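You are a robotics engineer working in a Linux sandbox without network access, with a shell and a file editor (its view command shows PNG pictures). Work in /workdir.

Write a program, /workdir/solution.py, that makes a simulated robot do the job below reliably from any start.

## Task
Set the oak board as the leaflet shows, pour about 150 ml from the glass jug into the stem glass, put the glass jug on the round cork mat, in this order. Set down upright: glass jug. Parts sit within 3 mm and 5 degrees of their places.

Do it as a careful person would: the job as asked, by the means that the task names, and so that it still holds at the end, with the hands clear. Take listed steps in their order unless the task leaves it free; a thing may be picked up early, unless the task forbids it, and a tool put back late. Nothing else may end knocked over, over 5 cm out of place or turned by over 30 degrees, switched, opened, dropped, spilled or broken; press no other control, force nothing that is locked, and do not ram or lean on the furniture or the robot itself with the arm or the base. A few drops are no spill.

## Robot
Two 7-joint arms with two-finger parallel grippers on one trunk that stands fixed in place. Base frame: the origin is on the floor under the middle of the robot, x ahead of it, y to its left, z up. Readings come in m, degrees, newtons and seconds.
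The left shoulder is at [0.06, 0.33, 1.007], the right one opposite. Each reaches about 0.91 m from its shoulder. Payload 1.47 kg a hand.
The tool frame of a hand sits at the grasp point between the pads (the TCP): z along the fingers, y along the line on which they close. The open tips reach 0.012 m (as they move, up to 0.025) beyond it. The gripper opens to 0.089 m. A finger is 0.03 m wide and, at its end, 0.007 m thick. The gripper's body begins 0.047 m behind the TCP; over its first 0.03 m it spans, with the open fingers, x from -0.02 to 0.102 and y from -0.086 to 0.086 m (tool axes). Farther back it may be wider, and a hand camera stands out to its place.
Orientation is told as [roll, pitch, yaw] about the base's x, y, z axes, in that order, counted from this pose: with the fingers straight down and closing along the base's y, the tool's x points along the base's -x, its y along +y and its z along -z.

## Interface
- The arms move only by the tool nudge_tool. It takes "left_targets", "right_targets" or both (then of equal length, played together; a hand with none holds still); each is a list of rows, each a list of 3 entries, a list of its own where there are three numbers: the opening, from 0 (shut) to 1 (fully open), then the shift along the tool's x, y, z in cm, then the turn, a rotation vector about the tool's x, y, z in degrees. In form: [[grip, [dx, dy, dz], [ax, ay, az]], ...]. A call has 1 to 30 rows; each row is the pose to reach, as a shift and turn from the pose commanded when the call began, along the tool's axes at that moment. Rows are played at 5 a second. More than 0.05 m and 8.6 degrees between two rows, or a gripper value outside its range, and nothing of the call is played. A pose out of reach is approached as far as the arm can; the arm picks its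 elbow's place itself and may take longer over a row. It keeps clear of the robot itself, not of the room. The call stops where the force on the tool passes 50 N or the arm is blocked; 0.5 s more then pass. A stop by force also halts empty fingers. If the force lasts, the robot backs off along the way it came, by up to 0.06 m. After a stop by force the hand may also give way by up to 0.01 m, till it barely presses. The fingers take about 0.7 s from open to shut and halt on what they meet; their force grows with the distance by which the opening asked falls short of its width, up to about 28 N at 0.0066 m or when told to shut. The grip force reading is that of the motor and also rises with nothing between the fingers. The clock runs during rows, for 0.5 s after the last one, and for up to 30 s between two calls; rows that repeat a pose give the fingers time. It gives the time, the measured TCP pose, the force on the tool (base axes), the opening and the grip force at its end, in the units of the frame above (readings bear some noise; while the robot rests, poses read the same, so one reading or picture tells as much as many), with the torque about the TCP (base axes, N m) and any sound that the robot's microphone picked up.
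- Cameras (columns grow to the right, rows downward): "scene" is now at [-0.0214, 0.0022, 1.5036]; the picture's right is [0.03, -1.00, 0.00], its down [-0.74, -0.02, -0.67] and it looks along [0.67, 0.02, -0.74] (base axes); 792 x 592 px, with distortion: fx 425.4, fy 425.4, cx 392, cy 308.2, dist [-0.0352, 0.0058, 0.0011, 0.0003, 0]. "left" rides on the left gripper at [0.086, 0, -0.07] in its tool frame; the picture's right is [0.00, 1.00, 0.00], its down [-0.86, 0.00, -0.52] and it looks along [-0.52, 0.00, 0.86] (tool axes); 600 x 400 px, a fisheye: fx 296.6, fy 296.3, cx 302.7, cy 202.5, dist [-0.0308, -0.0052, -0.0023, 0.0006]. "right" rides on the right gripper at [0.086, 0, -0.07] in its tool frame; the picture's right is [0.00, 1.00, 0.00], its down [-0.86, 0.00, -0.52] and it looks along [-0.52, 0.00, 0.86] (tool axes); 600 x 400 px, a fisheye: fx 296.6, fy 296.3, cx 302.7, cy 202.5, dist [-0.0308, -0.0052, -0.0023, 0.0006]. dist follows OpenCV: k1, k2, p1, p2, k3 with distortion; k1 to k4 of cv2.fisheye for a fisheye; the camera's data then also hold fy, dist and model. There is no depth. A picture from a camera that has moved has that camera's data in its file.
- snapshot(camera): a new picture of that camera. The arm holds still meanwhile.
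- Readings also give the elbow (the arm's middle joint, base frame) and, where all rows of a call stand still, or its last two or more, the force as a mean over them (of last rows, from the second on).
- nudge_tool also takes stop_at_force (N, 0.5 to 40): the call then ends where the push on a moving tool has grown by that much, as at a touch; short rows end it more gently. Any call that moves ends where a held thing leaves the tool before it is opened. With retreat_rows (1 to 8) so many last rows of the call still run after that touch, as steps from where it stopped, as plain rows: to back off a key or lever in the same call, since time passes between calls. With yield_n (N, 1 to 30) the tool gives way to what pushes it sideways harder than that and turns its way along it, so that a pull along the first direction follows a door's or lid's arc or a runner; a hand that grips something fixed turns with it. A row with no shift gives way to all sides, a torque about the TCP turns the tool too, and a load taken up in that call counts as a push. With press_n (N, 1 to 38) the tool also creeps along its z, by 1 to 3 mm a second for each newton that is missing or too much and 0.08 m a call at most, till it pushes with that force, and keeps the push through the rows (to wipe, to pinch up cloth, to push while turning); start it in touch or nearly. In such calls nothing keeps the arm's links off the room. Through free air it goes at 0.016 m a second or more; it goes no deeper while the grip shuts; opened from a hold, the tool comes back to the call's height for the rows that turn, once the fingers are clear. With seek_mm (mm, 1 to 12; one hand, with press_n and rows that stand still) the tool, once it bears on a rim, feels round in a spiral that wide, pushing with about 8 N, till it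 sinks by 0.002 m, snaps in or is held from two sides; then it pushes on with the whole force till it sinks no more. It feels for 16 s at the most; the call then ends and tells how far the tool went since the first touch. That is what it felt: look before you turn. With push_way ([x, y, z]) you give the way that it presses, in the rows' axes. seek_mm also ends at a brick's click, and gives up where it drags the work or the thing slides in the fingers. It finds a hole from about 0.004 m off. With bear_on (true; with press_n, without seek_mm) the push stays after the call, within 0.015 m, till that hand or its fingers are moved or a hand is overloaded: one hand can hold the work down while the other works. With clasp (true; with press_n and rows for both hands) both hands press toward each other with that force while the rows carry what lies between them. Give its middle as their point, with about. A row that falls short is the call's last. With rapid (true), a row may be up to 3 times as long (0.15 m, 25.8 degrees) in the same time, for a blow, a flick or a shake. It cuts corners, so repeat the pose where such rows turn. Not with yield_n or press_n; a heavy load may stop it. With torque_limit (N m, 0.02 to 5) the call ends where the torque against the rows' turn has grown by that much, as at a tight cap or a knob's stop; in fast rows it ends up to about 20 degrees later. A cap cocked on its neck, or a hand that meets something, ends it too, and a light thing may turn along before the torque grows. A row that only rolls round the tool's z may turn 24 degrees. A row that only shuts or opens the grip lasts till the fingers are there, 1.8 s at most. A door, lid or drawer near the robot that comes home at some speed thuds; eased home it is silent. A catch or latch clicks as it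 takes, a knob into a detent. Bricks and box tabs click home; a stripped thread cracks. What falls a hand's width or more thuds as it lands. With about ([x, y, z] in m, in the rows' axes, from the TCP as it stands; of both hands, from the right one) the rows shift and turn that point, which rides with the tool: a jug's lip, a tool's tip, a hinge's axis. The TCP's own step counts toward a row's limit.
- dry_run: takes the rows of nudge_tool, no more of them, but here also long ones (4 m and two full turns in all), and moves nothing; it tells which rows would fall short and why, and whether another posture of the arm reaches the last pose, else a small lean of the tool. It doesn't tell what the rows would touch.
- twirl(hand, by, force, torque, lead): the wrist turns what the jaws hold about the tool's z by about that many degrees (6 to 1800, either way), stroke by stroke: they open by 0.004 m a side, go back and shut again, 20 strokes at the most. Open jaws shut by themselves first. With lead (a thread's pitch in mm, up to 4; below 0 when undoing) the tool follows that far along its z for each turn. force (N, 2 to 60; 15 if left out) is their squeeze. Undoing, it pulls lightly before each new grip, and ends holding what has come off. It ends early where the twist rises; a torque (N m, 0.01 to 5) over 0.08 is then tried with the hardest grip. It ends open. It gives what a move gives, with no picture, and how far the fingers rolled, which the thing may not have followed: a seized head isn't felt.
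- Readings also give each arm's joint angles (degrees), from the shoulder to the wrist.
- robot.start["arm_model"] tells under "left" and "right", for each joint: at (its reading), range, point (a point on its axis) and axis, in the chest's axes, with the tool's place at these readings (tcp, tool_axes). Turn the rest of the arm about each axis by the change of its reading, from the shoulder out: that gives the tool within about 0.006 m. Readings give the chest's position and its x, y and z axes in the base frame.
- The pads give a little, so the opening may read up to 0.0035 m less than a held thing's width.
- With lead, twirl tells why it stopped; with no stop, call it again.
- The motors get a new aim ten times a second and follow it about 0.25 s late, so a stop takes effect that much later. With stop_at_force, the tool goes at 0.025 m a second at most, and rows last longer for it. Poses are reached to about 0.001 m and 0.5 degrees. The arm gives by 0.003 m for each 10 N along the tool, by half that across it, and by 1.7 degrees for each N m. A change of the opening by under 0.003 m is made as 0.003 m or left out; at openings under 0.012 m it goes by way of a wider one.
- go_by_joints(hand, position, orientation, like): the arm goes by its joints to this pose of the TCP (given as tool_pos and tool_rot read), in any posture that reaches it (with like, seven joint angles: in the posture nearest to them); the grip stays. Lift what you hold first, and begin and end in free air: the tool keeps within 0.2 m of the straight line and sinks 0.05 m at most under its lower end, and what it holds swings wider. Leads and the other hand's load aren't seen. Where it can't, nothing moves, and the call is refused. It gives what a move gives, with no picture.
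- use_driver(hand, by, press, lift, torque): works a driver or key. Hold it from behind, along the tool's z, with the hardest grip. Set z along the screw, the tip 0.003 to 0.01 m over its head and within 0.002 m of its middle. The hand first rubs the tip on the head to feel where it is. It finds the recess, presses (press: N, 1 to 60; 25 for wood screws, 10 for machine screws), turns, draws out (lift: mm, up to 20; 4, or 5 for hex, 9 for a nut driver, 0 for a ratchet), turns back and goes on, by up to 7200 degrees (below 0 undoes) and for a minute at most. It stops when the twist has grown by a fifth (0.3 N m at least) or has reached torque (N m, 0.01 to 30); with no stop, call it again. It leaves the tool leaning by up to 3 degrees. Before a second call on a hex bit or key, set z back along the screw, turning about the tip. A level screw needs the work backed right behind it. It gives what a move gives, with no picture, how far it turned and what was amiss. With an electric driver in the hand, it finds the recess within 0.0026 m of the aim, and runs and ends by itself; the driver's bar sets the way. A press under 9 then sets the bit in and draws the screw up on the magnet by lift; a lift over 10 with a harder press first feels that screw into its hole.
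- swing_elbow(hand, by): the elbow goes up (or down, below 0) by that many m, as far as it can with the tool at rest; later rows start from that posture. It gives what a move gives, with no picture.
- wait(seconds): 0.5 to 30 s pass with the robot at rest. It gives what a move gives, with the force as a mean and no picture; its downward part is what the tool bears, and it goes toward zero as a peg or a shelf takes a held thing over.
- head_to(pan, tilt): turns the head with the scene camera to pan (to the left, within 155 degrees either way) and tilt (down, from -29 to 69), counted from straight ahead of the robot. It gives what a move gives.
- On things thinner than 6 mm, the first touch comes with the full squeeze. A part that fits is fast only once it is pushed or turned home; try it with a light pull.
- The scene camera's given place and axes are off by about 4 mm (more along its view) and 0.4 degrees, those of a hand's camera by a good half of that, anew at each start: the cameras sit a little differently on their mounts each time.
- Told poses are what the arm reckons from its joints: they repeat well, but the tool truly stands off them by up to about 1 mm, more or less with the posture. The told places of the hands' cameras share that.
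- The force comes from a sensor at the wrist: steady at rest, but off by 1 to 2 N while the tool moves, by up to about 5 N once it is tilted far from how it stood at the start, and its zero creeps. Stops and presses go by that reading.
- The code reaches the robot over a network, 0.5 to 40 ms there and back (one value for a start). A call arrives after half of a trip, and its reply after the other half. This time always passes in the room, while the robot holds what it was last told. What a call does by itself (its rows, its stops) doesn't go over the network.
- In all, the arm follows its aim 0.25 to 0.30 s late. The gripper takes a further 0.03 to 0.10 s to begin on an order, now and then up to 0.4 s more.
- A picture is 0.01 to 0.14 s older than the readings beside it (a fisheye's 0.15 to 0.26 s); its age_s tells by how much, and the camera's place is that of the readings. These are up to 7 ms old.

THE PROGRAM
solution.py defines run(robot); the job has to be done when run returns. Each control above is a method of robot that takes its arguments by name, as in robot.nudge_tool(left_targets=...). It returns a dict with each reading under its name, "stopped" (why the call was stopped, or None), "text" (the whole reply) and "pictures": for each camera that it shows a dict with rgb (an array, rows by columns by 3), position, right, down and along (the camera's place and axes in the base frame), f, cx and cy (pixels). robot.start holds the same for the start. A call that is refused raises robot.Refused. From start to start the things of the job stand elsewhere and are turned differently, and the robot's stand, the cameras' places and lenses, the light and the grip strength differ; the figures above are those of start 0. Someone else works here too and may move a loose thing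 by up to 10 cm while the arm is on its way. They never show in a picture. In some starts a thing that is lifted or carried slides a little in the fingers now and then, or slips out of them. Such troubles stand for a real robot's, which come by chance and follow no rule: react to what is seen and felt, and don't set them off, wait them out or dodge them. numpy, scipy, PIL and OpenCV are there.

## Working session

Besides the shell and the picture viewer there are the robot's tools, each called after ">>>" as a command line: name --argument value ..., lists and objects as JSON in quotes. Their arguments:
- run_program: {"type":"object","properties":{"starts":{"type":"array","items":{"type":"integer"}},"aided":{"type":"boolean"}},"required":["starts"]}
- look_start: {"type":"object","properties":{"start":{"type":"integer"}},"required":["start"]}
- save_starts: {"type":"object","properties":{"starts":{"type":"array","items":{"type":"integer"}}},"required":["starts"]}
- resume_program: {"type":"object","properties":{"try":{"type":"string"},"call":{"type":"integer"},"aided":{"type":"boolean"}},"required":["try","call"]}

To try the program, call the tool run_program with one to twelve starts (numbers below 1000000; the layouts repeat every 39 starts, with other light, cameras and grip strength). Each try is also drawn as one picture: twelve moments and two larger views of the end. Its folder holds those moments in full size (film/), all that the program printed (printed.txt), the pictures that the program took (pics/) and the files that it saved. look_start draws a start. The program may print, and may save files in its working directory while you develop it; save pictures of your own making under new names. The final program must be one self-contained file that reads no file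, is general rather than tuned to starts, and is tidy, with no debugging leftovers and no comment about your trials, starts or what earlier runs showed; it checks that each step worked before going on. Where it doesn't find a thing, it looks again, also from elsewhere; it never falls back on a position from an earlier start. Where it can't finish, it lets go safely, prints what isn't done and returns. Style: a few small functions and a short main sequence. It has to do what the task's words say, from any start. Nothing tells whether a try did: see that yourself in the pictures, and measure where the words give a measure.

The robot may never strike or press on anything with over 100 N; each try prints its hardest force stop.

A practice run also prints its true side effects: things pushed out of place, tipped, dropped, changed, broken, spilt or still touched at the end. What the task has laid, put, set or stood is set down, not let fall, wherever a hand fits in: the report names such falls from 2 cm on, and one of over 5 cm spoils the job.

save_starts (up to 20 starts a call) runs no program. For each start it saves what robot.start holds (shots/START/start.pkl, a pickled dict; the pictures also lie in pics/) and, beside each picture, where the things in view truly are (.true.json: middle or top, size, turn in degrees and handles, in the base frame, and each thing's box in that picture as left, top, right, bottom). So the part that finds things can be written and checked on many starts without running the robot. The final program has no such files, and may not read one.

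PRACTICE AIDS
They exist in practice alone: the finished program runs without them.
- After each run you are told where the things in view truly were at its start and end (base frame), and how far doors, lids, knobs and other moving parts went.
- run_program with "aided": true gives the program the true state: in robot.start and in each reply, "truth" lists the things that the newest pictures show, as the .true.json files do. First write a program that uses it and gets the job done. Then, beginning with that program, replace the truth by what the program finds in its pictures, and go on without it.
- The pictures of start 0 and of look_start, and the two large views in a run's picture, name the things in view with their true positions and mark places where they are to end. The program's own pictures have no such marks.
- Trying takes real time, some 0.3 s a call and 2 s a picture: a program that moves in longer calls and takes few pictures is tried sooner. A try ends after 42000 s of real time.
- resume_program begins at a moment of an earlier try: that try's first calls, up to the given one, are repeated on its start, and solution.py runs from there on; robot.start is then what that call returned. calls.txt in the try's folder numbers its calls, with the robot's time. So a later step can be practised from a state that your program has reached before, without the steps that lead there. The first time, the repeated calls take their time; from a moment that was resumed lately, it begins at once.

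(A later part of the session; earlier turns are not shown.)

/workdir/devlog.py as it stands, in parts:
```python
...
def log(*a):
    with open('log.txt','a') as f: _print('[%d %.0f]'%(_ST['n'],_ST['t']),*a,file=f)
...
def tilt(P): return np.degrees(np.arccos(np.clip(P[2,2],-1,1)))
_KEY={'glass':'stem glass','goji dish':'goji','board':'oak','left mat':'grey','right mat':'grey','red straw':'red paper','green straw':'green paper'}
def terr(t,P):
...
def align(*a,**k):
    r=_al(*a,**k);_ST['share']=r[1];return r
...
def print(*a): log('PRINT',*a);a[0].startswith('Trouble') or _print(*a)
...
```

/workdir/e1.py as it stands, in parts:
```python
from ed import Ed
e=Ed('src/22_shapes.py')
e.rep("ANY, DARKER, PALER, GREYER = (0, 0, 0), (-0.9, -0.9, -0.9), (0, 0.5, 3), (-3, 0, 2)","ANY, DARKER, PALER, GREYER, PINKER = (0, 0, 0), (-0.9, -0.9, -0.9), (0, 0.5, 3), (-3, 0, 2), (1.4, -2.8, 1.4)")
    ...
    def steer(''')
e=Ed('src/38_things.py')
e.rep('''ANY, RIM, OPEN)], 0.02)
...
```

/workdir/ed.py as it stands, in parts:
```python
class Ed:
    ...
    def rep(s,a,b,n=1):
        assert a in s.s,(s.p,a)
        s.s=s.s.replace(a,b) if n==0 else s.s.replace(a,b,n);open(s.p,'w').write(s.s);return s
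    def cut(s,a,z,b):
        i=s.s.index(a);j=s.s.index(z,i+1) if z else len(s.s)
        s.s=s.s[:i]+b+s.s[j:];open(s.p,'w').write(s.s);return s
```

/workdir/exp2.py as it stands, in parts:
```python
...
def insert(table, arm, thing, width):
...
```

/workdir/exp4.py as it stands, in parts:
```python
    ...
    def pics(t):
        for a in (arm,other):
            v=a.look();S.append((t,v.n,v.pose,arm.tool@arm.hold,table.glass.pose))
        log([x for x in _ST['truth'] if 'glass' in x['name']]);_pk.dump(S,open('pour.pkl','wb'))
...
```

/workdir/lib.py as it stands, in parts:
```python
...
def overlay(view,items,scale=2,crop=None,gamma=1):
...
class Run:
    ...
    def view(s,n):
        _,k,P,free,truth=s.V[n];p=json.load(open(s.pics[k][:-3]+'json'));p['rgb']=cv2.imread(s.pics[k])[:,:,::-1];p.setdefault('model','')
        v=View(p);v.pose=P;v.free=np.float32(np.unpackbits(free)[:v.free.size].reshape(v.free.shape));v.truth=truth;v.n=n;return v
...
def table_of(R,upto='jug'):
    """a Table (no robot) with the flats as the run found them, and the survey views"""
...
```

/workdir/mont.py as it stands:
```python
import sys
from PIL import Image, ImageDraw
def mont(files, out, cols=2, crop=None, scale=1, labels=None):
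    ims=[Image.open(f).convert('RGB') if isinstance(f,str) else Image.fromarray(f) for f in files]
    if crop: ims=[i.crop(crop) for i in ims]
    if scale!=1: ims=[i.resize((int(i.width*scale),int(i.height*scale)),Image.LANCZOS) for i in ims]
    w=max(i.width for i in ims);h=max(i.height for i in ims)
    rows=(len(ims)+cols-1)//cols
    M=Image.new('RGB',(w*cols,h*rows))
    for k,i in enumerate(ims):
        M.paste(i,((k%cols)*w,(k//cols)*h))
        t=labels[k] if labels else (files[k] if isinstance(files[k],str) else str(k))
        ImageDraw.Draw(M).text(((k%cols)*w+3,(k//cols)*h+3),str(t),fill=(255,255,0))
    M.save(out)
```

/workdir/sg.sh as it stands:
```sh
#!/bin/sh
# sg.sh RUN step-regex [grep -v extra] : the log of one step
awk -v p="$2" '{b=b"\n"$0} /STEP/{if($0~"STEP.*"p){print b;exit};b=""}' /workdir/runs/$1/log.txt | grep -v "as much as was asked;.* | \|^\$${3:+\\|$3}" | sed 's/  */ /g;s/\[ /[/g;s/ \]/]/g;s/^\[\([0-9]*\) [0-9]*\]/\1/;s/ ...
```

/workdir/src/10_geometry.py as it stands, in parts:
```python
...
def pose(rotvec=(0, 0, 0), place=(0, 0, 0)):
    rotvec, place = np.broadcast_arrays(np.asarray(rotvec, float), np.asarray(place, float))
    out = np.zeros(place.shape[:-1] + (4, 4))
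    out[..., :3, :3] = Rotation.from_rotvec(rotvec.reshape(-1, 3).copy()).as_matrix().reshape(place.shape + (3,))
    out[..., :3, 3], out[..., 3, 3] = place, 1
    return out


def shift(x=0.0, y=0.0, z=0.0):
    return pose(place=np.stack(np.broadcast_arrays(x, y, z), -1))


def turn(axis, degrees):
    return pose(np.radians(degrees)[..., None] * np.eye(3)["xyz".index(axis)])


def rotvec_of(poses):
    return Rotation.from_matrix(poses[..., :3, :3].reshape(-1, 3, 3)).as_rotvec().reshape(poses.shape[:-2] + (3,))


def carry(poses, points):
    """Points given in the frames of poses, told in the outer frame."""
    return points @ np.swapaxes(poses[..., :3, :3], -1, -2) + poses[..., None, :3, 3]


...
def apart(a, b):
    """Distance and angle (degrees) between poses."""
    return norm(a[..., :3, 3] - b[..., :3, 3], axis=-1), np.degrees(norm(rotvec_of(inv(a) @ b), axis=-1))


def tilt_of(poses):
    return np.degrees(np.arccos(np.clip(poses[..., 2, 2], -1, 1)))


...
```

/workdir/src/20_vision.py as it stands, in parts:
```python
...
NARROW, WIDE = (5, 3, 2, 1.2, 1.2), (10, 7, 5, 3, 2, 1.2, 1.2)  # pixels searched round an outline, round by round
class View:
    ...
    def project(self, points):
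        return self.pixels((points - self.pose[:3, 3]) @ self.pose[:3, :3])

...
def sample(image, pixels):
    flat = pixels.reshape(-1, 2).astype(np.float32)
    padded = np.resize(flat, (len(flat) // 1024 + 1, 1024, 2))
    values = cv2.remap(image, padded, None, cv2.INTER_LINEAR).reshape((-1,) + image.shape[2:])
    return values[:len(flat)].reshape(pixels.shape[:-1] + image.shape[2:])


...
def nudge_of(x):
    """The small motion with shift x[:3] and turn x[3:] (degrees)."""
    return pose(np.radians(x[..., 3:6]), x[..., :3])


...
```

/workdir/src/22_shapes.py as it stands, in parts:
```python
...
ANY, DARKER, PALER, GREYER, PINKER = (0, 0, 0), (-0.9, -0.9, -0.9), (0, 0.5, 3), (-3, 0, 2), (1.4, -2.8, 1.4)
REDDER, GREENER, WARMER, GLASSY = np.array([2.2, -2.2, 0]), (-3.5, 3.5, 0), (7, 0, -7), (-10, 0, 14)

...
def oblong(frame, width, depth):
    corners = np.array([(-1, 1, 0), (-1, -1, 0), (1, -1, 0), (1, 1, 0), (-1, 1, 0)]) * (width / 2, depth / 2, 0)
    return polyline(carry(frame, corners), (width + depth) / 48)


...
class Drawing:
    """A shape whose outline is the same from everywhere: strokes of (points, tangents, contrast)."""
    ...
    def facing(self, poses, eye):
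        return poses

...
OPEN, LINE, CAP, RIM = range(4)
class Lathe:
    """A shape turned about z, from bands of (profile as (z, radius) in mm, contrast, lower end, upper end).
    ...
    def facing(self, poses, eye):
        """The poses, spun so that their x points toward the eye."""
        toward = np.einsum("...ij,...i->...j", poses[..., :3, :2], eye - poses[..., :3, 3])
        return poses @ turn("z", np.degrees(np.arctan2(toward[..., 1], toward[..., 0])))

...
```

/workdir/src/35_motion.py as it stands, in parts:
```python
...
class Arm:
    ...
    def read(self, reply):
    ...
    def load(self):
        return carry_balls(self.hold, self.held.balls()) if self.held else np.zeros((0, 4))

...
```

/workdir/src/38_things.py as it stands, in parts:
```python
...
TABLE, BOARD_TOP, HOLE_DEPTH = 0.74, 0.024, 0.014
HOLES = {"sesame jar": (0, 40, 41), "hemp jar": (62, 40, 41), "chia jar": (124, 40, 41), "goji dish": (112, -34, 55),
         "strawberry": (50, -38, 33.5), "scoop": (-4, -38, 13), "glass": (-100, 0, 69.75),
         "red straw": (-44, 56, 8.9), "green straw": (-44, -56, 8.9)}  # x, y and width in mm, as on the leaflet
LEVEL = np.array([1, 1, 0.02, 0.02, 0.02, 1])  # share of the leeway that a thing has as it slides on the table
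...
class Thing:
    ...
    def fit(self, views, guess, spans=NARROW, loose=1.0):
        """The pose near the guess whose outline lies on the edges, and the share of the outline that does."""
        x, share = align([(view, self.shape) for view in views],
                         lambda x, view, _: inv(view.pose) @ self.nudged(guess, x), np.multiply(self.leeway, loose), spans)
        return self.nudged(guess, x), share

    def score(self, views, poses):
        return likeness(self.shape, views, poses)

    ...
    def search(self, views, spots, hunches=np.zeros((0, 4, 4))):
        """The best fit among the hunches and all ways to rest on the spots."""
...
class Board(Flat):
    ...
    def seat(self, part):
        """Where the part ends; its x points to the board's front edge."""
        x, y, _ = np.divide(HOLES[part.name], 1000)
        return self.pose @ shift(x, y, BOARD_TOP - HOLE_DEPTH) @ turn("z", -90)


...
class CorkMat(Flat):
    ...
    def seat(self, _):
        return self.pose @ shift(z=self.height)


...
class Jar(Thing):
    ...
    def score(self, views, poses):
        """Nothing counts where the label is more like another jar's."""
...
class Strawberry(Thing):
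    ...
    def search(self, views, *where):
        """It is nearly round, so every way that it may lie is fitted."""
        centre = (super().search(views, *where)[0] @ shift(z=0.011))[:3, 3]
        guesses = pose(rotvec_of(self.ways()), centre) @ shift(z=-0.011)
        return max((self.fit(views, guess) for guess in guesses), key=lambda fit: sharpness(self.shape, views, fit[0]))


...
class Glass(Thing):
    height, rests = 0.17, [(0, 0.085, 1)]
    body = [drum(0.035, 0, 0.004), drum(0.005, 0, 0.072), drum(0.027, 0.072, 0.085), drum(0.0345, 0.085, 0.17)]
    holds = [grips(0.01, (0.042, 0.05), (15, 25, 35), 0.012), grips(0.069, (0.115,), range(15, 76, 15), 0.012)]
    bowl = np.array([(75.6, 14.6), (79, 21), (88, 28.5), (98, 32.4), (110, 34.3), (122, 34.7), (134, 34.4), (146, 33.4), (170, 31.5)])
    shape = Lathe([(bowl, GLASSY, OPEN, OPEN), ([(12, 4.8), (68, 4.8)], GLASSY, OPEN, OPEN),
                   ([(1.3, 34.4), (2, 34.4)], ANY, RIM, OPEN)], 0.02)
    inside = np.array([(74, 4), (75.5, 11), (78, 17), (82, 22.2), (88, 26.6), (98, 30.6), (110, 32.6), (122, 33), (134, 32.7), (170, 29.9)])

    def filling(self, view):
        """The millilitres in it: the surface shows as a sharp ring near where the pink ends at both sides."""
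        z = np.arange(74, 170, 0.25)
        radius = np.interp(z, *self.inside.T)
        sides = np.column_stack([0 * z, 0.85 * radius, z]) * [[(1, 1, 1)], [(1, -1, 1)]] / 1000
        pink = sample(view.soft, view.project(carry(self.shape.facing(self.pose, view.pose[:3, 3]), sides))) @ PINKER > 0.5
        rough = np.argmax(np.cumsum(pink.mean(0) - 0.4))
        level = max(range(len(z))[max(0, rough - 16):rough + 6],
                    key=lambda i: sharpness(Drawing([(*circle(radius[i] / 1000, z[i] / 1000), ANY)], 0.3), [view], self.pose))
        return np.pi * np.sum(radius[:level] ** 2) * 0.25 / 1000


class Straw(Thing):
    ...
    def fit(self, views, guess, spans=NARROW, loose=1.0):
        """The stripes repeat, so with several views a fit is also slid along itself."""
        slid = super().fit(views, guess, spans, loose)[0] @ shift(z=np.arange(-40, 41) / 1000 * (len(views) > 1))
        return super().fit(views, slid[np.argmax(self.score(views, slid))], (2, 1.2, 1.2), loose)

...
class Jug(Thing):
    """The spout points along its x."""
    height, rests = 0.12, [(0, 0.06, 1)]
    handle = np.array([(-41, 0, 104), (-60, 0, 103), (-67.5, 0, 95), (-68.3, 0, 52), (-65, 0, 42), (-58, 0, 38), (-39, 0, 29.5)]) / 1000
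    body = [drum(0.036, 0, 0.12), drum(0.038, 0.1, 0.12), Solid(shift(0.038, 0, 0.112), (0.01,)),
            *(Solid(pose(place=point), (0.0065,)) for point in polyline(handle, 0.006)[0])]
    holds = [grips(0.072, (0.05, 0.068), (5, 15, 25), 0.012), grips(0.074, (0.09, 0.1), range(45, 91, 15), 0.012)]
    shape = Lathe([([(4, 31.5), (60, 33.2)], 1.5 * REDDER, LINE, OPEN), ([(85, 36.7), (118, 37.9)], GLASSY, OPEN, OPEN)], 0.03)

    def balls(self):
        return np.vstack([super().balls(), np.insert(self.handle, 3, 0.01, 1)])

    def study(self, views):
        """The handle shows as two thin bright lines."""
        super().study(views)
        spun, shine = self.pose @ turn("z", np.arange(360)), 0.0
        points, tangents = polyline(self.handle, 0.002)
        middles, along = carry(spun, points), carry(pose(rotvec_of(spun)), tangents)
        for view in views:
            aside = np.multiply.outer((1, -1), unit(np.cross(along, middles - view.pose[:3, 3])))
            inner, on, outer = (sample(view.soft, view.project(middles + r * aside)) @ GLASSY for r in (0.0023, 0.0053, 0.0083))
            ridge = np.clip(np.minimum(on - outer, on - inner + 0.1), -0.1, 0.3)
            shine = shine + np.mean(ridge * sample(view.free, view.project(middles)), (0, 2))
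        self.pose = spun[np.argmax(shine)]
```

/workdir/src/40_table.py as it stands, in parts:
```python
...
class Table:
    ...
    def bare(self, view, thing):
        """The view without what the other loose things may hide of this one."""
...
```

View /workdir/v/b.png

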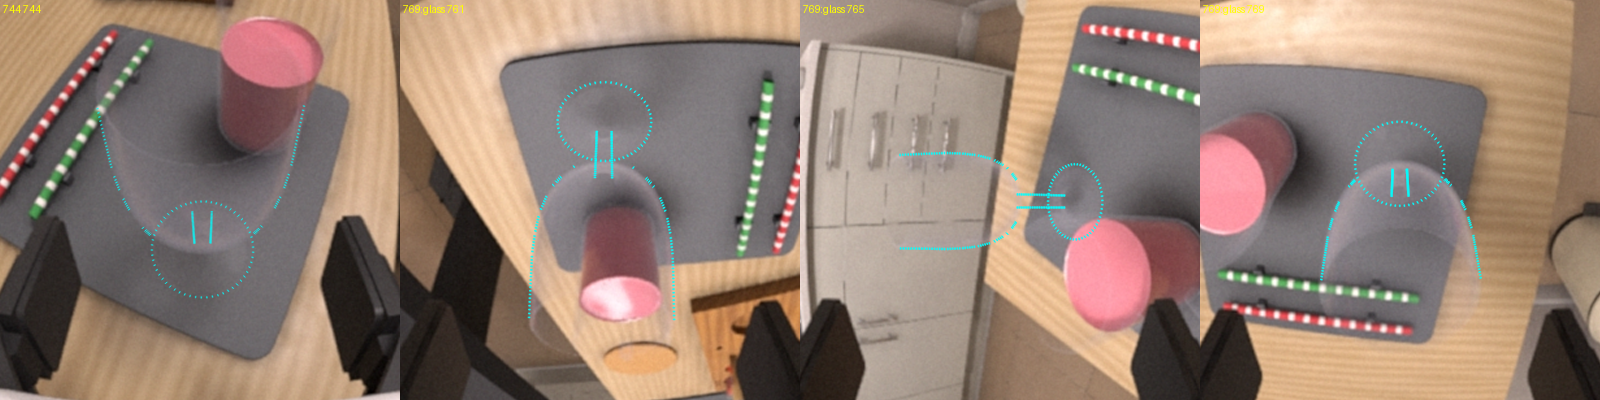

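```bash
cd /workdir && cat > gl.py <<'E'
from lib import *
S=[]
for d in sorted(glob.glob('runs/018_*')+glob.glob('runs/023_*')+glob.glob('runs/033_*')+glob.glob('runs/024_*')):
    try: R=Run(d[5:])
    except Exception as e: continue
    cnt={}
    for n,nm,P,vs in R.fits:
        if nm not in('glass','close glass'): continue
        k=min(len(vs),4)
        if cnt.get(k,0)>=(2 if k<4 else 1): continue
        try: V=[R.view(v[0]) for v in vs]; x=[x for v in V for x in (v.truth or []) if 'stem' in x['name']][-1]
        except Exception as e: continue
        if x.get('tilt',0)>1: continue
        cnt[k]=cnt.get(k,0)+1;S.append((d[5:],n,k,V,pose(place=np.array(x['centre'])-(0,0,.085))))
print(len(S),[sum(s[2]==k for s in S) for k in (1,3,4)])
g=Glass('glass');rng=np.random.default_rng(0)
def test(name,shape):
    g.shape=shape;out={}
    rng=np.random.default_rng(0)
    for d,n,k,V,T in S:
        lo=0.3*LEVEL if k==1 else 1
        P,sh=g.fit(V,shift(*rng.normal(0,.0005 if k==1 else .002,2))@T,WIDE,lo);F=[]
        for a in range(0,360,120):
            Q,s2=g.fit(V,T@turn('z',a+30)@shift(.05),WIDE,lo);F.append((s2,g.score(V,Q)))
        out.setdefault(k,[]).append((sh,g.score(V,P),1000*norm((P-T)[:2,3]),tilt_of(P),*np.max(F,0),np.sum(F,1).max()))
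    print(name)
    for k,o in sorted(out.items()):
        o=np.array(o);print('  ',k,'share min/med %.2f %.2f score %.2f %.2f sum %.2f| err %.1f %.1f tilt %.1f| false max %.2f %.2f sum %.2f med %.2f'%(o[:,0].min(),np.median(o[:,0]),o[:,1].min(),np.median(o[:,1]),(o[:,0]+o[:,1]).min(),np.median(o[:,2]),o[:,2].max(),o[:,3].max(),*o[:,4:].max(0),np.median(o[:,6])))
def mk(c,top=OPEN,f=.02): return Lathe([(g.bowl,c,OPEN,top),([(12,4.8),(68,4.8)],c,OPEN,OPEN),([(1.3,34.4),(2,34.4)],ANY,RIM,OPEN)],f)
if __name__=='__main__':
    test('now',mk(GLASSY));test('rim',mk(GLASSY,RIM));test('-7 rim',mk((-7,0,14),RIM));test('-4 rim',mk((-4,0,14),RIM));test('-7',mk((-7,0,14)))
E
time python3 gl.py
```

```text
63 [14, 19, 30]
now
   1 share min/med 0.23 0.45 score 0.04 0.35 sum 0.33| err 0.8 2.3 tilt 0.0| false max 0.24 0.30 sum 0.52 med 0.28
   3 share min/med 0.44 0.55 score 0.35 0.45 sum 0.79| err 0.8 1.6 tilt 0.5| false max 0.26 0.41 sum 0.57 med 0.36
   4 share min/med 0.39 0.57 score 0.39 0.53 sum 0.78| err 1.1 3.1 tilt 0.7| false max 0.27 0.34 sum 0.54 med 0.40
rim
   1 share min/med 0.30 0.46 score 0.04 0.35 sum 0.41| err 0.9 2.5 tilt 0.0| false max 0.29 0.30 sum 0.58 med 0.32
   3 share min/med 0.43 0.54 score 0.33 0.45 sum 0.77| err 0.9 1.6 tilt 0.7| false max 0.28 0.37 sum 0.57 med 0.39
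   4 share min/med 0.40 0.56 score 0.40 0.52 sum 0.79| err 1.0 3.2 tilt 0.6| false max 0.28 0.35 sum 0.60 med 0.44
-7 rim
   1 share min/med 0.34 0.49 score -0.00 0.36 sum 0.48| err 0.9 2.6 tilt 0.0| false max 0.32 0.26 sum 0.59 med 0.33
   3 share min/med 0.48 0.57 score 0.35 0.44 sum 0.83| err 0.9 1.7 tilt 0.7| false max 0.31 0.38 sum 0.60 med 0.37
   4 share min/med 0.43 0.60 score 0.42 0.56 sum 0.85| err 1.0 3.1 tilt 0.7| false max 0.30 0.28 sum 0.53 med 0.44
-4 rim
   1 share min/med 0.38 0.50 score -0.03 0.33 sum 0.43| err 0.9 2.5 tilt 0.0| false max 0.34 0.25 sum 0.55 med 0.33
   3 share min/med 0.49 0.59 score 0.31 0.43 sum 0.80| err 0.8 1.6 tilt 0.6| false max 0.31 0.32 sum 0.55 med 0.32
   4 share min/med 0.45 0.62 score 0.38 0.56 sum 0.83| err 1.1 3.0 tilt 0.7| false max 0.33 0.25 sum 0.53 med 0.40
-7
   1 share min/med 0.28 0.49 score -0.00 0.36 sum 0.46| err 0.8 2.6 tilt 0.0| false max 0.25 0.26 sum 0.50 med 0.32
   3 share min/med 0.49 0.59 score 0.35 0.45 sum 0.84| err 0.8 1.7 tilt 0.5| false max 0.26 0.42 sum 0.60 med 0.38
   4 share min/med 0.42 0.62 score 0.42 0.56 sum 0.84| err 1.1 2.9 tilt 0.9| false max 0.30 0.28 sum 0.53 med 0.41
real	1m19.875s
user	1m18.574s
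sys	0m1.203s
```

```bash
cd /workdir && cat > fs.py <<'E'
import glob,re,numpy as np,sys
D={}
for d in sorted(glob.glob('runs/0%s_start*/log.txt'%sys.argv[1])):
    for l in open(d):
        m=re.search(r'\] (find|follow) (.*) (True|False) score (\S+) share (\S+) err \[(.*)\] tilt \S+/(\S+)',l)
        if m:
            e=np.linalg.norm(np.float64(m[6].split()));ok=abs(e-19.5*(m[2]=='jug'))<6
            if m[1]=='find' and (ok or m[3]=='True'): D.setdefault((m[2],ok),[]).append((float(m[4]),float(m[5])))
for k,v in sorted(D.items()):
    v=np.array(v);v=np.c_[v,v.sum(1)];print(k,len(v),'min',v.min(0).round(2),'p5',np.percentile(v,5,0).round(2),'med',np.median(v,0).round(2),'' if k[1] else v.max(0).round(2))
E
python3 fs.py "[23][34]" | grep -v "mat\|leaf" | sed 's/np.//;s/  */ /g'; python3 - <<'E'
import os;os.chdir('/workdir')
import sys;sys.path.insert(0,'.')
from gl import *
test('-4.5',mk((-4.5,0,14)));test('-6 f.012',mk((-6,0,14),f=.012))
E
```

```text
('board', False_) 14 min [0.43 0.68 1.11] p5 [0.43 0.69 1.13] med [0.44 0.73 1.18] [0.47 0.79 1.25]
('board', True_) 32 min [0.19 0.37 0.56] p5 [0.23 0.38 0.62] med [0.39 0.48 0.86] 
('chia jar', True_) 29 min [0.59 0.45 1.04] p5 [0.6 0.47 1.12] med [0.73 0.59 1.29] 
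('glass', False_) 6 min [0.37 0.28 0.68] p5 [0.38 0.29 0.69] med [0.4 0.36 0.8 ] [0.46 0.43 0.83]
('glass', True_) 45 min [0.29 0.37 0.66] p5 [0.34 0.38 0.77] med [0.47 0.51 0.99] 
('goji dish', True_) 30 min [0.61 0.38 1.14] p5 [0.64 0.46 1.16] med [0.82 0.55 1.37] 
('green straw', False_) 3 min [0.49 0.25 0.74] p5 [0.5 0.26 0.76] med [0.61 0.3 0.91] [0.67 0.4 1.07]
('green straw', True_) 35 min [0.59 0.27 0.96] p5 [0.61 0.34 0.97] med [0.68 0.41 1.09] 
('hemp jar', True_) 29 min [0.56 0.31 0.88] p5 [0.57 0.31 0.92] med [0.62 0.4 1.03] 
('jug', False_) 7 min [0.36 0.3 0.67] p5 [0.38 0.3 0.69] med [0.41 0.36 0.77] [0.44 0.38 0.79]
('jug', True_) 113 min [0.06 0.05 0.11] p5 [0.17 0.06 0.27] med [0.44 0.24 0.69] 
('red straw', False_) 3 min [0.38 0.33 0.71] p5 [0.38 0.33 0.71] med [0.41 0.34 0.75] [0.45 0.48 0.93]
('red straw', True_) 42 min [0.42 0.41 0.83] p5 [0.59 0.47 1.04] med [0.72 0.54 1.26] 
('scoop', False_) 39 min [0.35 0.25 0.63] p5 [0.36 0.33 0.76] med [0.43 0.44 0.86] [0.54 0.63 1.03]
('scoop', True_) 54 min [-0.3 0.24 -0.03] p5 [0.37 0.43 0.79] med [0.79 0.77 1.55] 
('sesame jar', True_) 28 min [0.3 0.34 0.69] p5 [0.4 0.37 0.8 ] med [0.58 0.44 1.04] 
('strawberry', False_) 4 min [0.43 0.58 1.04] p5 [0.43 0.58 1.04] med [0.48 0.6 1.08] [0.53 0.62 1.12]
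('strawberry', True_) 29 min [0.48 0.55 1.03] p5 [0.48 0.57 1.06] med [0.65 0.71 1.34] 
63 [14, 19, 30]
-4.5
   1 share min/med 0.32 0.49 score -0.03 0.34 sum 0.43| err 0.8 2.6 tilt 0.0| false max 0.26 0.25 sum 0.51 med 0.33
   3 share min/med 0.51 0.61 score 0.32 0.44 sum 0.83| err 0.9 1.7 tilt 0.4| false max 0.29 0.37 sum 0.56 med 0.33
   4 share min/med 0.43 0.65 score 0.39 0.57 sum 0.82| err 1.1 3.0 tilt 0.9| false max 0.32 0.27 sum 0.54 med 0.38
-6 f.012
   1 share min/med 0.39 0.54 score -0.01 0.35 sum 0.49| err 0.8 2.6 tilt 0.0| false max 0.35 0.26 sum 0.59 med 0.40
   3 share min/med 0.58 0.64 score 0.34 0.45 sum 0.92| err 0.9 1.7 tilt 0.4| false max 0.34 0.37 sum 0.60 med 0.40
   4 share min/med 0.48 0.70 score 0.42 0.57 sum 0.90| err 1.1 2.9 tilt 0.9| false max 0.37 0.27 sum 0.58 med 0.45
```

```bash
cd /workdir; W=100 ./sg.sh 033_start127 "pour" "squeeze" | awk '/filling/{printf("%s%s ",$3,$4);next}{print}' | head -14; for r in 119 122; do grep filling runs/033_start$r/log.txt | awk '{printf("%s%s ",$4,$5)}';echo; done;  W=110 ./sg.sh 033_start148 "pour" "squeeze\|hold\|steer" | tail -12
```

```text
1223 PRINT FAILED put green straw
1236 follow jug + 0.51 0.60 err [19.4 1.4 1.1] tilt 0.4/0
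1236 find jug + 0.52 0.61 err [19.5 1.3 1.] tilt 0.4/0
1236 plan jug cost 2.65 left 0.072 pitch 5 camup 1.0 z 0.069 [-41. 42. 3. 99. 70. 98. -143.]
1243 follow jug + 0.43 0.68 err [19.5 1.6 1.3] tilt 0.0/0
1247 closed 73.3 F 27.6
1254 follow glass + 0.42 0.55 err [0.9 1. -0.3] tilt 0.0/0
0[0] 0[40] 0[43] 0[46] 1[49] 1[52] 18[55] 18[58] 86[61] 83[64] 134[67] 129[68] 130[70] 129[71] 130[73] 14[74] 14[77] 14[80] 15[83] 17[86] 15[89] 15[92] 17[95] 1328 follow glass + -0.22 0.44 err [0.9 1. -0.3] tilt 0.0/0
15[1] 14[40] 14[43] 14[46] 14[48] 16[52] 14[55] 14[58] 14[61] 14[64] 14[67] 14[70] 13[73] 14[76] 14[79] 16[82] 15[85] 14[88] 14[91] 13[94] 1393 follow glass + -0.21 0.46 err [1.1 1.2 -0.3] tilt 0.0/0
14[1] 14[40] 14[43] 15[46] 14[49] 15[52] 14[55] 15[58] 15[60] 14[64] 14[67] 15[70] 15[72] 15[76] 15[79] 13[82] 14[84] 13[88] 15[91] 15[94] 1458 follow glass False -0.32 0.43 err [1.1 1.2 -0.3] tilt 0.0/0
1467 follow glass + -0.18 0.40 err [0.6 -0.7 11.8] tilt 1.5/0
1467 find glass False -0.18 0.40 err [0.6 -0.7 11.8] tilt 1.5/0
1467 T: the glass is no longer where it was
1480 find glass + 0.40 0.28 err [83.9 130.1 -3.8] tilt 7.7/0
0[8] 0[44] 0[48] 7[50] 28[53] 50[57] 71[59] 92[62] 118[65] 134[68] 144[69] 152[69] 
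0[0] 0[40] 0[43] 0[46] 0[49] 6[52] 6[55] 51[58] 1[61] 97[64] 95[67] 95[70] 164[73] 
1369 follow jug + -0.07 0.73 err [2.5 18.9 0.9] tilt 0.0/0
1373 closed 74.7 F 27.6
1403 follow jug + 0.62 0.56 err [15.9 -11.8 0.9] tilt 0.4/0
1403 find jug + 0.62 0.57 err [15.9 -11.7 0.9] tilt 0.5/0
1403 plan jug cost 5.74 left 0.072 pitch 15 camup 1.0 z 0.070 [-2. 1. 32. 152. -87. 75. 151.]
1410 follow jug + 0.27 0.52 err [16.7 -11.4 0.9] tilt 0.0/0
1414 closed 71.8 F 27.8
1418 T: no free way for the right arm
1420 T: no free way for the right arm
1422 T: no free way for the right arm
1424 T: no free way for the right arm
1424 STEP pour False
```

```bash
cd /workdir && cat > lv.py <<'E'
from lib import *
import re
ims=[];lab=[]
for run,idx in (('033_start127',(6,7,9,11,14,15)),('033_start122',(6,8,9,11,12)),('033_start119',(11,))):
    R=Run(run);L=[(int(m[1]),m[2]) for m in re.finditer(r'\[(\d+) \d+\] filling (.*)',open(R.dir+'/log.txt').read())]
    P=[f for f in R.fits if f[1]=='glass' and f[0]<=L[0][0]][-1][2]
    for i in idx:
        v=R.view(L[i][0]);c=v.project(carry(P,np.array([[0,0,.125]])))[0].astype(int)
        im=np.pad(v.rgb,((100,100),(100,100),(0,0)))[c[1]:c[1]+200,c[0]:c[0]+200]
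        ims.append(cv2.resize(np.uint8(im),None,fx=1.3,fy=1.3));lab.append(run[-3:]+' '+L[i][1])
    print(run,v.pose[:3,3]-P[:3,3])
mont(ims,'v/a.png',6,labels=lab)
E
python3 lv.py
```

```text
033_start127 [-0.055 -0.201  0.279]
033_start122 [-0.    -0.251  0.177]
033_start119 [ 0.001 -0.255  0.181]
```

View /workdir/v/a.png

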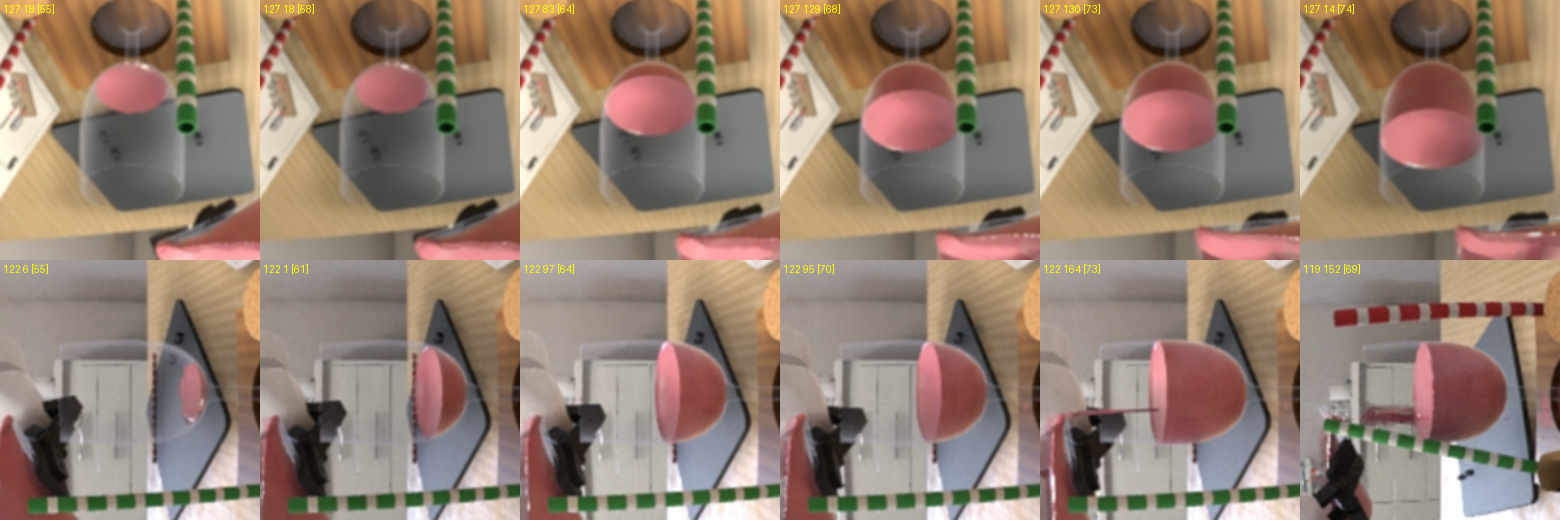

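```bash
cd /workdir && cp -r src src_bak4
python3 - <<'E'
from ed import Ed
e=Ed('src/38_things.py')
e.rep('''    shape = Lathe([(bowl, GLASSY, OPEN, OPEN), ([(12, 4.8), (68, 4.8)], GLASSY, OPEN, OPEN),
''','''    shape = Lathe([(bowl, HAZY, OPEN, OPEN), ([(12, 4.8), (68, 4.8)], HAZY, OPEN, OPEN),
''')
e.rep('''    height, rests = 0.17, [(0, 0.085, 1)]
''','''    height, rests, plain = 0.17, [(0, 0.085, 1)], 0.29
''')
e.cut('''        """The millilitres in it''','''        return np.pi * np.sum(radius''','''        """The millilitres in it, from how far up its far wall is pink."""
        z, around = np.arange(74, 170, 0.25), np.radians(np.arange(120, 241, 8))[:, None]
        radius = np.interp(z, *self.inside.T)
        wall = np.stack([radius * np.cos(around), radius * np.sin(around), z + 0 * around], -1) / 1000
        pink = sample(view.soft, view.project(carry(self.shape.facing(self.pose, view.pose[:3, 3]), wall))) @ PINKER > 0.3
        level = np.argmax(np.cumsum(pink.mean(0) - 0.55))
''')
e=Ed('src/22_shapes.py')
e.rep('''GLASSY = np.array([2.2, -2.2, 0]), (-3.5, 3.5, 0), (7, 0, -7), (-10, 0, 14)''','''GLASSY, HAZY = np.array([2.2, -2.2, 0]), (-3.5, 3.5, 0), (7, 0, -7), (-10, 0, 14), (-4.5, 0, 14)''')
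E
cat ed.py; sed -n '/def filling/,/^class Straw/p' src/38_things.py
cat > lv2.py <<'E'
from lib import *
import re
g=Glass('g')
for run in sys.argv[1:]:
    R=Run(run);L=[(int(m[1]),m[2]) for m in re.finditer(r'\[(\d+) \d+\] filling (.*)',open(R.dir+'/log.txt').read())]
    g.pose=[f for f in R.fits if f[1]=='glass' and f[0]<=L[0][0]][-1][2]
    print(run,[round(g.filling(R.view(n))) for n,_ in L[:24]])
    v=R.view(L[min(len(L)-1,15)][0]);z=np.arange(78,170,6.);r=np.interp(z,*g.inside.T)
    print((sample(v.soft,v.project(carry(g.shape.facing(g.pose,v.pose[:3,3]),np.c_[-r,0*z,z]/1000)))@PINKER).round(1))
E
python3 lv2.py 033_start127 033_start122 033_start119; ls runs/033_start119
```

```text
class Ed:
    def __init__(s,p): s.p=p;s.s=open(p).read()
    def rep(s,a,b,n=1):
        assert a in s.s,(s.p,a)
        s.s=s.s.replace(a,b) if n==0 else s.s.replace(a,b,n);open(s.p,'w').write(s.s);return s
    def cut(s,a,z,b):
        i=s.s.index(a);j=s.s.index(z,i+1) if z else len(s.s)
        s.s=s.s[:i]+b+s.s[j:];open(s.p,'w').write(s.s);return s
    def filling(self, view):
        """The millilitres in it, from how far up its far wall is pink."""
        z, around = np.arange(74, 170, 0.25), np.radians(np.arange(120, 241, 8))[:, None]
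        radius = np.interp(z, *self.inside.T)
        wall = np.stack([radius * np.cos(around), radius * np.sin(around), z + 0 * around], -1) / 1000
        pink = sample(view.soft, view.project(carry(self.shape.facing(self.pose, view.pose[:3, 3]), wall))) @ PINKER > 0.3
        level = np.argmax(np.cumsum(pink.mean(0) - 0.55))
        return np.pi * np.sum(radius[:level] ** 2) * 0.25 / 1000


class Straw(Thing):
033_start127 [0, 0, 0, 0, 0, 0, 18, 18, 70, 68, 116, 115, 115, 115, 115, 166, 163, 201, 198, 223, 221, 238, 242, 239]
[ 0.7  0.7  0.7  0.7  0.7  0.7  0.8  0.7  0.7  0.5  0.1 -0.1 -0.  -0.  -0.  -0.1]
033_start122 [0, 0, 0, 0, 0, 8, 8, 57, 55, 97, 94, 94, 165]
[ 0.7  0.7  0.7  0.8  0.7  0.7  0.8  0.7  0.5  0.5  0.  -0.  -0.  -0.  -0.   0. ]
033_start119 [0, 0, 0, 9, 33, 52, 74, 97, 122, 139, 150, 156]
[ 0.7  0.8  0.8  0.8  0.8  0.7  0.7  0.7  0.6  0.4 -0.  -0.  -0.  -0.  -0.1 -0. ]
calls.txt
film
film.png
log.pkl
log.txt
pics
printed.txt
solution.py
```

```bash
cd /workdir && cat > jg.py <<'E'
from lib import *
S=[]
for d in sorted(glob.glob('runs/018_*')+glob.glob('runs/023_*')+glob.glob('runs/033_*')):
    R=Run(d[5:]);cnt={}
    for n,nm,P,vs in R.fits:
        if nm not in('jug','close jug') or ('127' in d and n>1300) or ('132' in d and n>1800): continue
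        k=min(len(vs),4)
        if cnt.get(k,0)>=(6 if k<4 else 1) or (S and S[-1][1]==n): continue
        try: V=[R.view(v[0]) for v in vs]; x=[x for v in V for x in (v.truth or []) if 'jug' in x['name']][-1]
        except Exception as e: continue
        if x.get('tilt',0)>1: continue
        cnt[k]=cnt.get(k,0)+1;S.append((d[5:],n,k,V,pose(place=np.array(x['centre'])-(0,0,.06))@turn('z',x['yaw']-90)@shift(.0195)))
print(len(S),[sum(s[2]==k for s in S) for k in (1,3,4)])
g=Jug('jug')
def test(name,shape):
    g.shape=shape;out={}
    rng=np.random.default_rng(0)
    for d,n,k,V,T in S:
        lo=0.3*LEVEL if k==1 else 1
        P,sh=g.fit(V,shift(*rng.normal(0,.0005 if k==1 else .002,2))@T,WIDE,lo);F=[]
        for a in range(0,360,120):
            Q,s2=g.fit(V,T@turn('z',a+30)@shift(.05),WIDE,lo);F.append((s2,g.score(V,Q)))
        out.setdefault(k,[]).append((sh,g.score(V,P),1000*norm((P-T)[:2,3]),tilt_of(P),*np.max(F,0),np.sum(F,1).max(),1000*(P-T)[2,3]))
    print(name,np.array(out[1])[:,0].round(2))
    for k,o in sorted(out.items()):
        o=np.array(o);print('  ',k,'share %.2f %.2f score %.2f %.2f sum %.2f| err %.1f %.1f tilt %.1f z %.1f| false max %.2f %.2f sum %.2f'%(o[:,0].min(),np.median(o[:,0]),o[:,1].min(),np.median(o[:,1]),(o[:,0]+o[:,1]).min(),np.median(o[:,2]),o[:,2].max(),o[:,3].max(),np.median(o[:,7]),*o[:,4:7].max(0)))
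def mk(c,top): return Lathe([([(4,31.5),(60,33.2)],1.5*REDDER,LINE,OPEN),([(85,36.7),(118+2*(top!=OPEN),37.9)],c,OPEN,top)],.03)
test('now',mk(GLASSY,OPEN));test('rim',mk(GLASSY,RIM));test('hazy rim',mk(HAZY,RIM))
E
python3 jg.py
```

```text
67 [19, 30, 18]
now [0.65 0.61 0.69 0.64 0.   0.   0.   0.   0.62 0.63 0.   0.   0.74 0.58 0.62 0.6  0.63 0.53 0.48]
   1 share 0.00 0.60 score -0.13 0.34 sum -0.06| err 0.9 1.3 tilt 0.0 z 0.0| false max 0.24 0.47 sum 0.47
   3 share 0.36 0.62 score 0.39 0.53 sum 0.85| err 0.8 1.8 tilt 2.4 z 0.7| false max 0.18 0.24 sum 0.34
   4 share 0.50 0.63 score 0.37 0.46 sum 0.87| err 0.8 2.0 tilt 1.7 z 1.4| false max 0.35 0.52 sum 0.69
rim [0.59 0.61 0.62 0.56 0.65 0.52 0.62 0.61 0.55 0.56 0.38 0.56 0.65 0.49 0.55 0.52 0.54 0.43 0.38]
   1 share 0.38 0.56 score -0.12 0.35 sum 0.35| err 0.6 1.0 tilt 0.0 z 0.0| false max 0.29 0.40 sum 0.55
   3 share 0.37 0.55 score 0.40 0.52 sum 0.84| err 0.7 2.1 tilt 1.8 z 0.8| false max 0.23 0.22 sum 0.39
   4 share 0.47 0.55 score 0.38 0.47 sum 0.85| err 0.9 2.0 tilt 1.3 z 1.2| false max 0.28 0.34 sum 0.55
hazy rim [0.62 0.62 0.62 0.59 0.65 0.52 0.62 0.61 0.58 0.59 0.38 0.56 0.72 0.54 0.57 0.54 0.61 0.47 0.39]
   1 share 0.38 0.59 score -0.01 0.49 sum 0.40| err 0.6 1.2 tilt 0.0 z 0.0| false max 0.29 0.44 sum 0.55
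   3 share 0.38 0.57 score 0.44 0.60 sum 0.87| err 0.7 2.1 tilt 1.1 z 0.8| false max 0.23 0.23 sum 0.40
   4 share 0.50 0.58 score 0.66 0.72 sum 1.19| err 0.9 2.1 tilt 1.6 z 1.3| false max 0.31 0.46 sum 0.67
```

```bash
cd /workdir && python3 - <<'E'
from ed import Ed
e=Ed('src/38_things.py')
e.rep('([(85, 36.7), (118, 37.9)], GLASSY, OPEN, OPEN)','([(85, 36.7), (120, 37.9)], HAZY, OPEN, RIM)')
e.rep('height, rests = 0.12, [(0, 0.06, 1)]','height, rests, plain = 0.12, [(0, 0.06, 1)], 0.33')
E
cat > an.py <<'E'
from lib import *
KEY={'glass':'stem glass','goji dish':'goji','red straw':'red paper','green straw':'green paper'}
class Plank(Drawing):
    mode=0
    def outline(self, eye):
        points, tangents, contrasts = self.parts
        near = (np.cross(tangents, eye - points)[:, 2] < 0) & (contrasts[:, 0] > 0)
        first=np.arange(len(points))<96
        if self.mode==0: return np.where(near[:, None], points * (1, 1, 0), points), tangents, contrasts
        return np.where((near&first)[:, None], points * (1, 1, 0), points), tangents, np.where((near&~first)[:,None],self.mode-1.,contrasts)
def sets():
    for d in sorted(glob.glob('runs/033_*')):
        R=Run(d[5:]);t,_=table_of(R);done=set();cnt={}
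        for n,nm,P,vs in R.fits:
            if nm not in HOLES or len(vs)!=3 or n in done or cnt.get(nm,0)>0: continue
            th=[p for p in t.parts if p.name==nm][0]
            if apart(P,t.board.seat(th))[0]>.02 or nm in('sesame jar','chia jar'): continue
            done.add(n);cnt[nm]=1;V=[R.view(v[0]) for v in vs]
            for p in t.loose: p.pose=t.board.seat(p) if p in t.parts[:t.parts.index(th)+1] else None
            yield d[-3:],th,t.board.pose,[t.bare(v,t.board) for v in V]
if __name__=='__main__':
  S=list(sets());print(len(S))
  st=[(*oblong(shift(z=BOARD_TOP), 0.32, 0.16), (3, 0, -6))] * 2 + Board.rims
  for mode in (None,0,1,2):
    sh=Drawing(st) if mode is None else Plank(st);sh.mode=mode;o=[];rng=np.random.default_rng(0)
    for d,th,B,V in S:
        for v in V:
            f=lambda B,sp=WIDE:align([(v,sh)],lambda x,view,_:inv(view.pose)@B@nudge_of(x),(0.002, 0.002, 0.001, 0.15, 0.15, 0.4),sp)
            x,s=f(B);o.append((*1000*x[:3],s,f(B@turn('z',rng.uniform(0,360))@shift(.04)@turn('z',0)*[0,0,0,1]+B*[1,1,1,0])[1],1000*norm(f(B,NARROW)[0][:3])))
    o=np.array(o);e=norm(o[:,:3],axis=1)
    print(mode,'mean',o[:,:3].mean(0).round(1),'err',np.percentile(e,(50,90,97,100)).round(1),'narrow',np.percentile(o[:,5],(50,90,100)).round(1),'share',np.percentile(o[:,3],(0,5,50)).round(2),'false',np.percentile(o[:,4],(50,90,100)).round(2))
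E
python3 an.py; python3 - <<'E'
import glob,pickle,numpy as np
for d in sorted(glob.glob('/workdir/runs/0[23][34]_*/log.pkl')):
    L=pickle.load(open(d,'rb'))
    for key in ('oak','cork mat'):
        P=np.array([x.get('centre',x.get('top')) for v in L['views'] if v and v[4] for x in v[4] if key in x['name']])
        if len(P) and np.ptp(P,axis=0).max()>.0015: print(d[14:-8],key,np.ptp(P,axis=0)*1000)
E
```

```text
36
None mean [ 0.  -0.3  0. ] err [ 0.2  1.5  5.4 12.3] narrow [0.1 1.3 8.1] share [0.2  0.26 0.55] false [0.1  0.19 0.31]
0 mean [0.3 0.3 0. ] err [0.3 2.5 6.4 8.2] narrow [0.3 2.5 8.2] share [0.21 0.29 0.63] false [0.1  0.2  0.34]
1 mean [0.3 0.  0.1] err [0.2 2.1 5.3 6.8] narrow [0.2 1.7 3.7] share [0.25 0.32 0.63] false [0.11 0.2  0.37]
2 mean [0.3 0.  0.1] err [0.2 2.  5.4 6.8] narrow [0.2 2.  6.8] share [0.25 0.31 0.62] false [0.1  0.19 0.36]
023_start10 cork mat [0. 0. 4.]
023_start15 cork mat [0. 0. 4.]
023_start21 cork mat [0. 0. 4.]
023_start5 cork mat [0. 0. 4.]
024_start0 cork mat [0. 0. 4.]
024_start1 cork mat [0. 0. 4.]
024_start10 cork mat [0. 0. 4.]
024_start15 cork mat [0. 0. 4.]
024_start16 cork mat [0. 0. 4.]
024_start2 cork mat [0. 0. 4.]
024_start22 cork mat [0. 0. 4.]
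024_start3 cork mat [0. 0. 4.]
024_start31 cork mat [0. 0. 4.]
024_start32 cork mat [0. 0. 4.]
024_start5 cork mat [0. 0. 4.]
024_start8 cork mat [0. 0. 4.]
033_start117 cork mat [0. 0. 4.]
033_start119 cork mat [0. 0. 4.]
033_start122 cork mat [0. 0. 4.]
033_start127 cork mat [0. 0. 4.]
033_start132 cork mat [0. 0. 4.]
033_start148 cork mat [0. 0. 4.]
```

```bash
cd /workdir && cat > an2.py <<'E'
from an import *
S=list(sets());st=[(*oblong(shift(z=BOARD_TOP), 0.32, 0.16), (3, 0, -6))] * 2 + Board.rims
sh=Plank(st);sh.mode=1;o=[]
for d,th,B,V in S:
    for v in V:
        x,s=align([(v,sh)],lambda x,view,_:inv(view.pose)@B@nudge_of(x),(0.002, 0.002, 0.001, 0.15, 0.15, 0.4),WIDE)
        o.append((norm(x[:3]),d,th.name,v,B,x,s))
o.sort(key=lambda r:-r[0]);ims=[];lab=[]
for e,d,nm,v,B,x,s in o[:12]: print(d,nm,v.n,(1000*x[:3]).round(1),x[3:].round(1),round(s,2))
for e,d,nm,v,B,x,s in [o[i] for i in (0,1,2,4)]:
    im=overlay(v,[(sh,B@nudge_of(x))],1);im[v.free<.5]//=2;ims.append(im);lab.append(d+nm)
mont(ims,'v/a.png',2,labels=lab)
E
python3 an2.py
```

```text
127 glass 804 [ 6.7 -0.2  0.7] [ 0.   0.1 -0.1] 0.49
119 red straw 854 [ 5.3 -2.4  0.1] [0.  0.  0.1] 0.52
122 glass 928 [ 5.7 -0.9  0.1] [ 0.   0.1 -0.1] 0.6
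127 green straw 1197 [5.6 0.2 0.3] [ 0.   0.1 -0. ] 0.53
127 green straw 1194 [-0.   4.3  0.6] [ 0.   0.  -0.1] 0.72
117 red straw 851 [ 2.8  2.8 -0.2] [-0.   0.  -0.3] 0.39
127 red straw 944 [ 3.  -1.2 -0.1] [ 0.   0.  -0.2] 0.64
122 green straw 1414 [-0.9  2.7 -0.2] [ 0.   0.  -0.2] 0.64
122 green straw 1421 [-0.9  2.4 -0.2] [ 0.   0.  -0.1] 0.74
117 green straw 1109 [1.2 2.  0.4] [ 0.  -0.  -0.4] 0.63
122 strawberry 407 [ 1.6 -1.4  0.6] [ 0.1  0.  -0.2] 0.68
127 strawberry 296 [ 1.7 -0.9  0.5] [-0.  0.  0.] 0.62
```

View /workdir/v/a.png

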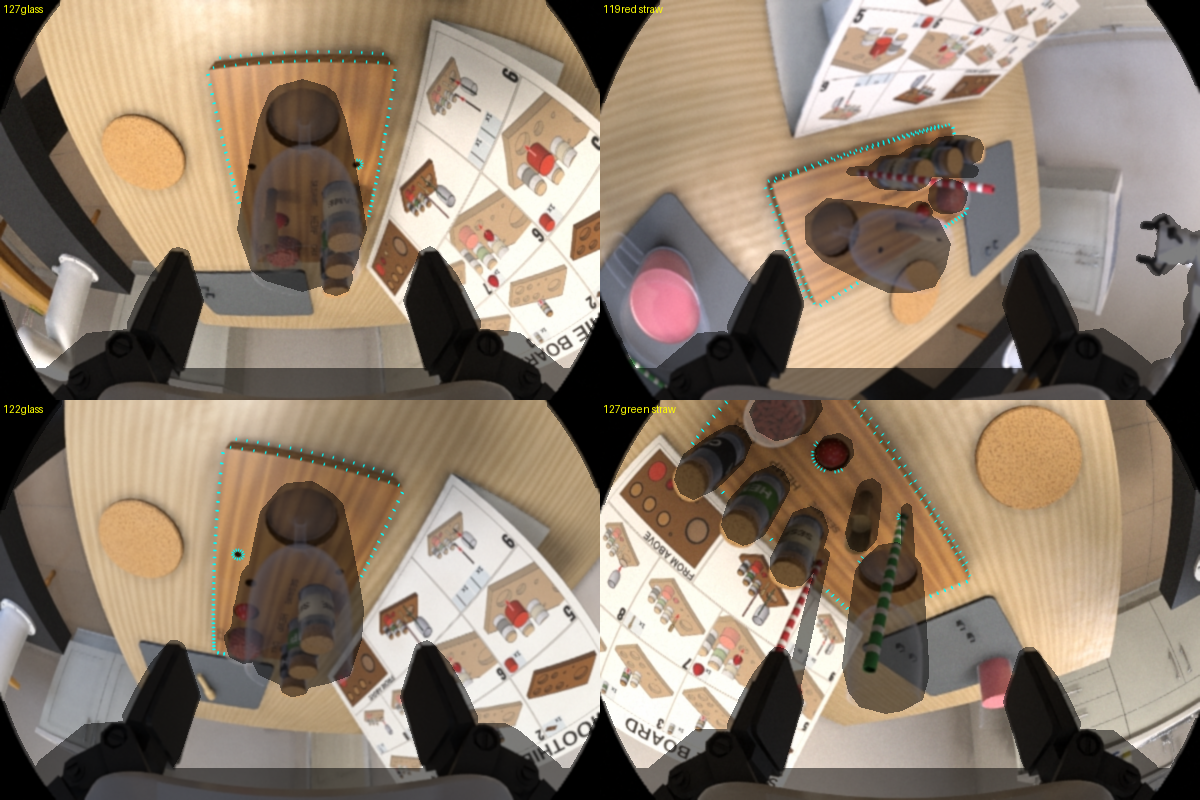

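```bash
cd /workdir && cat >> lib.py <<'E'
def raw_poses(R):
    """camera poses before any anchoring"""
    J={}
    for n,v in R.V.items():
        p=json.load(open(R.pics[v[1]][:-3]+'json'));J[n]=(R.pics[v[1]].split('_')[-1],pose(Rotation.from_matrix(np.column_stack([p['right'],p['down'],p['along']])).as_rotvec(),p['position']))
    out={}
    for cam in ('left.png','right.png'):
        ns=[n for n in J if J[n][0]==cam];A=np.array([J[n][1] for n in ns]);B=np.array([R.V[n][2] for n in ns])
        f=lambda x:pose(place=x[6:])@A@pose(x[3:6],x[:3])
        x=least_squares(lambda x:np.c_[(f(x)-B)[:,:3,3],.2*rotvec_of(inv(B)@f(x))].ravel(),np.zeros(9),loss='cauchy',f_scale=.0003).x
        out.update({n:(b if norm((a-b)[:3,3])<.0003 else a) for n,a,b in zip(ns,f(x),B)})
    return out
E
python3 - <<'E'
import sys;sys.path.insert(0,'/workdir')
from ed import Ed
Ed('/workdir/an.py').rep("done=set();","done=set();RAW=raw_poses(R);").rep("            for p in t.loose:","            for v in V: v.pose=RAW[v.n]\n            for p in t.loose:")
E
python3 an.py
```

```text
36
None mean [-0.1 -0.6 -0. ] err [ 1.1  3.8  6.8 12.7] narrow [1.  3.1 9. ] share [0.19 0.25 0.54] false [0.09 0.19 0.31]
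0 mean [ 0.2 -0.  -0. ] err [1.1 2.  2.6 3.6] narrow [1.  2.  3.7] share [0.19 0.29 0.62] false [0.09 0.18 0.33]
1 mean [ 0.2 -0.4  0. ] err [1.  1.7 2.1 2.4] narrow [1.  1.7 2.4] share [0.25 0.3  0.63] false [0.1  0.2  0.37]
2 mean [ 0.2 -0.4  0. ] err [1.  1.7 2.  2.2] narrow [1.  1.7 2.2] share [0.25 0.3  0.62] false [0.1  0.19 0.37]
```

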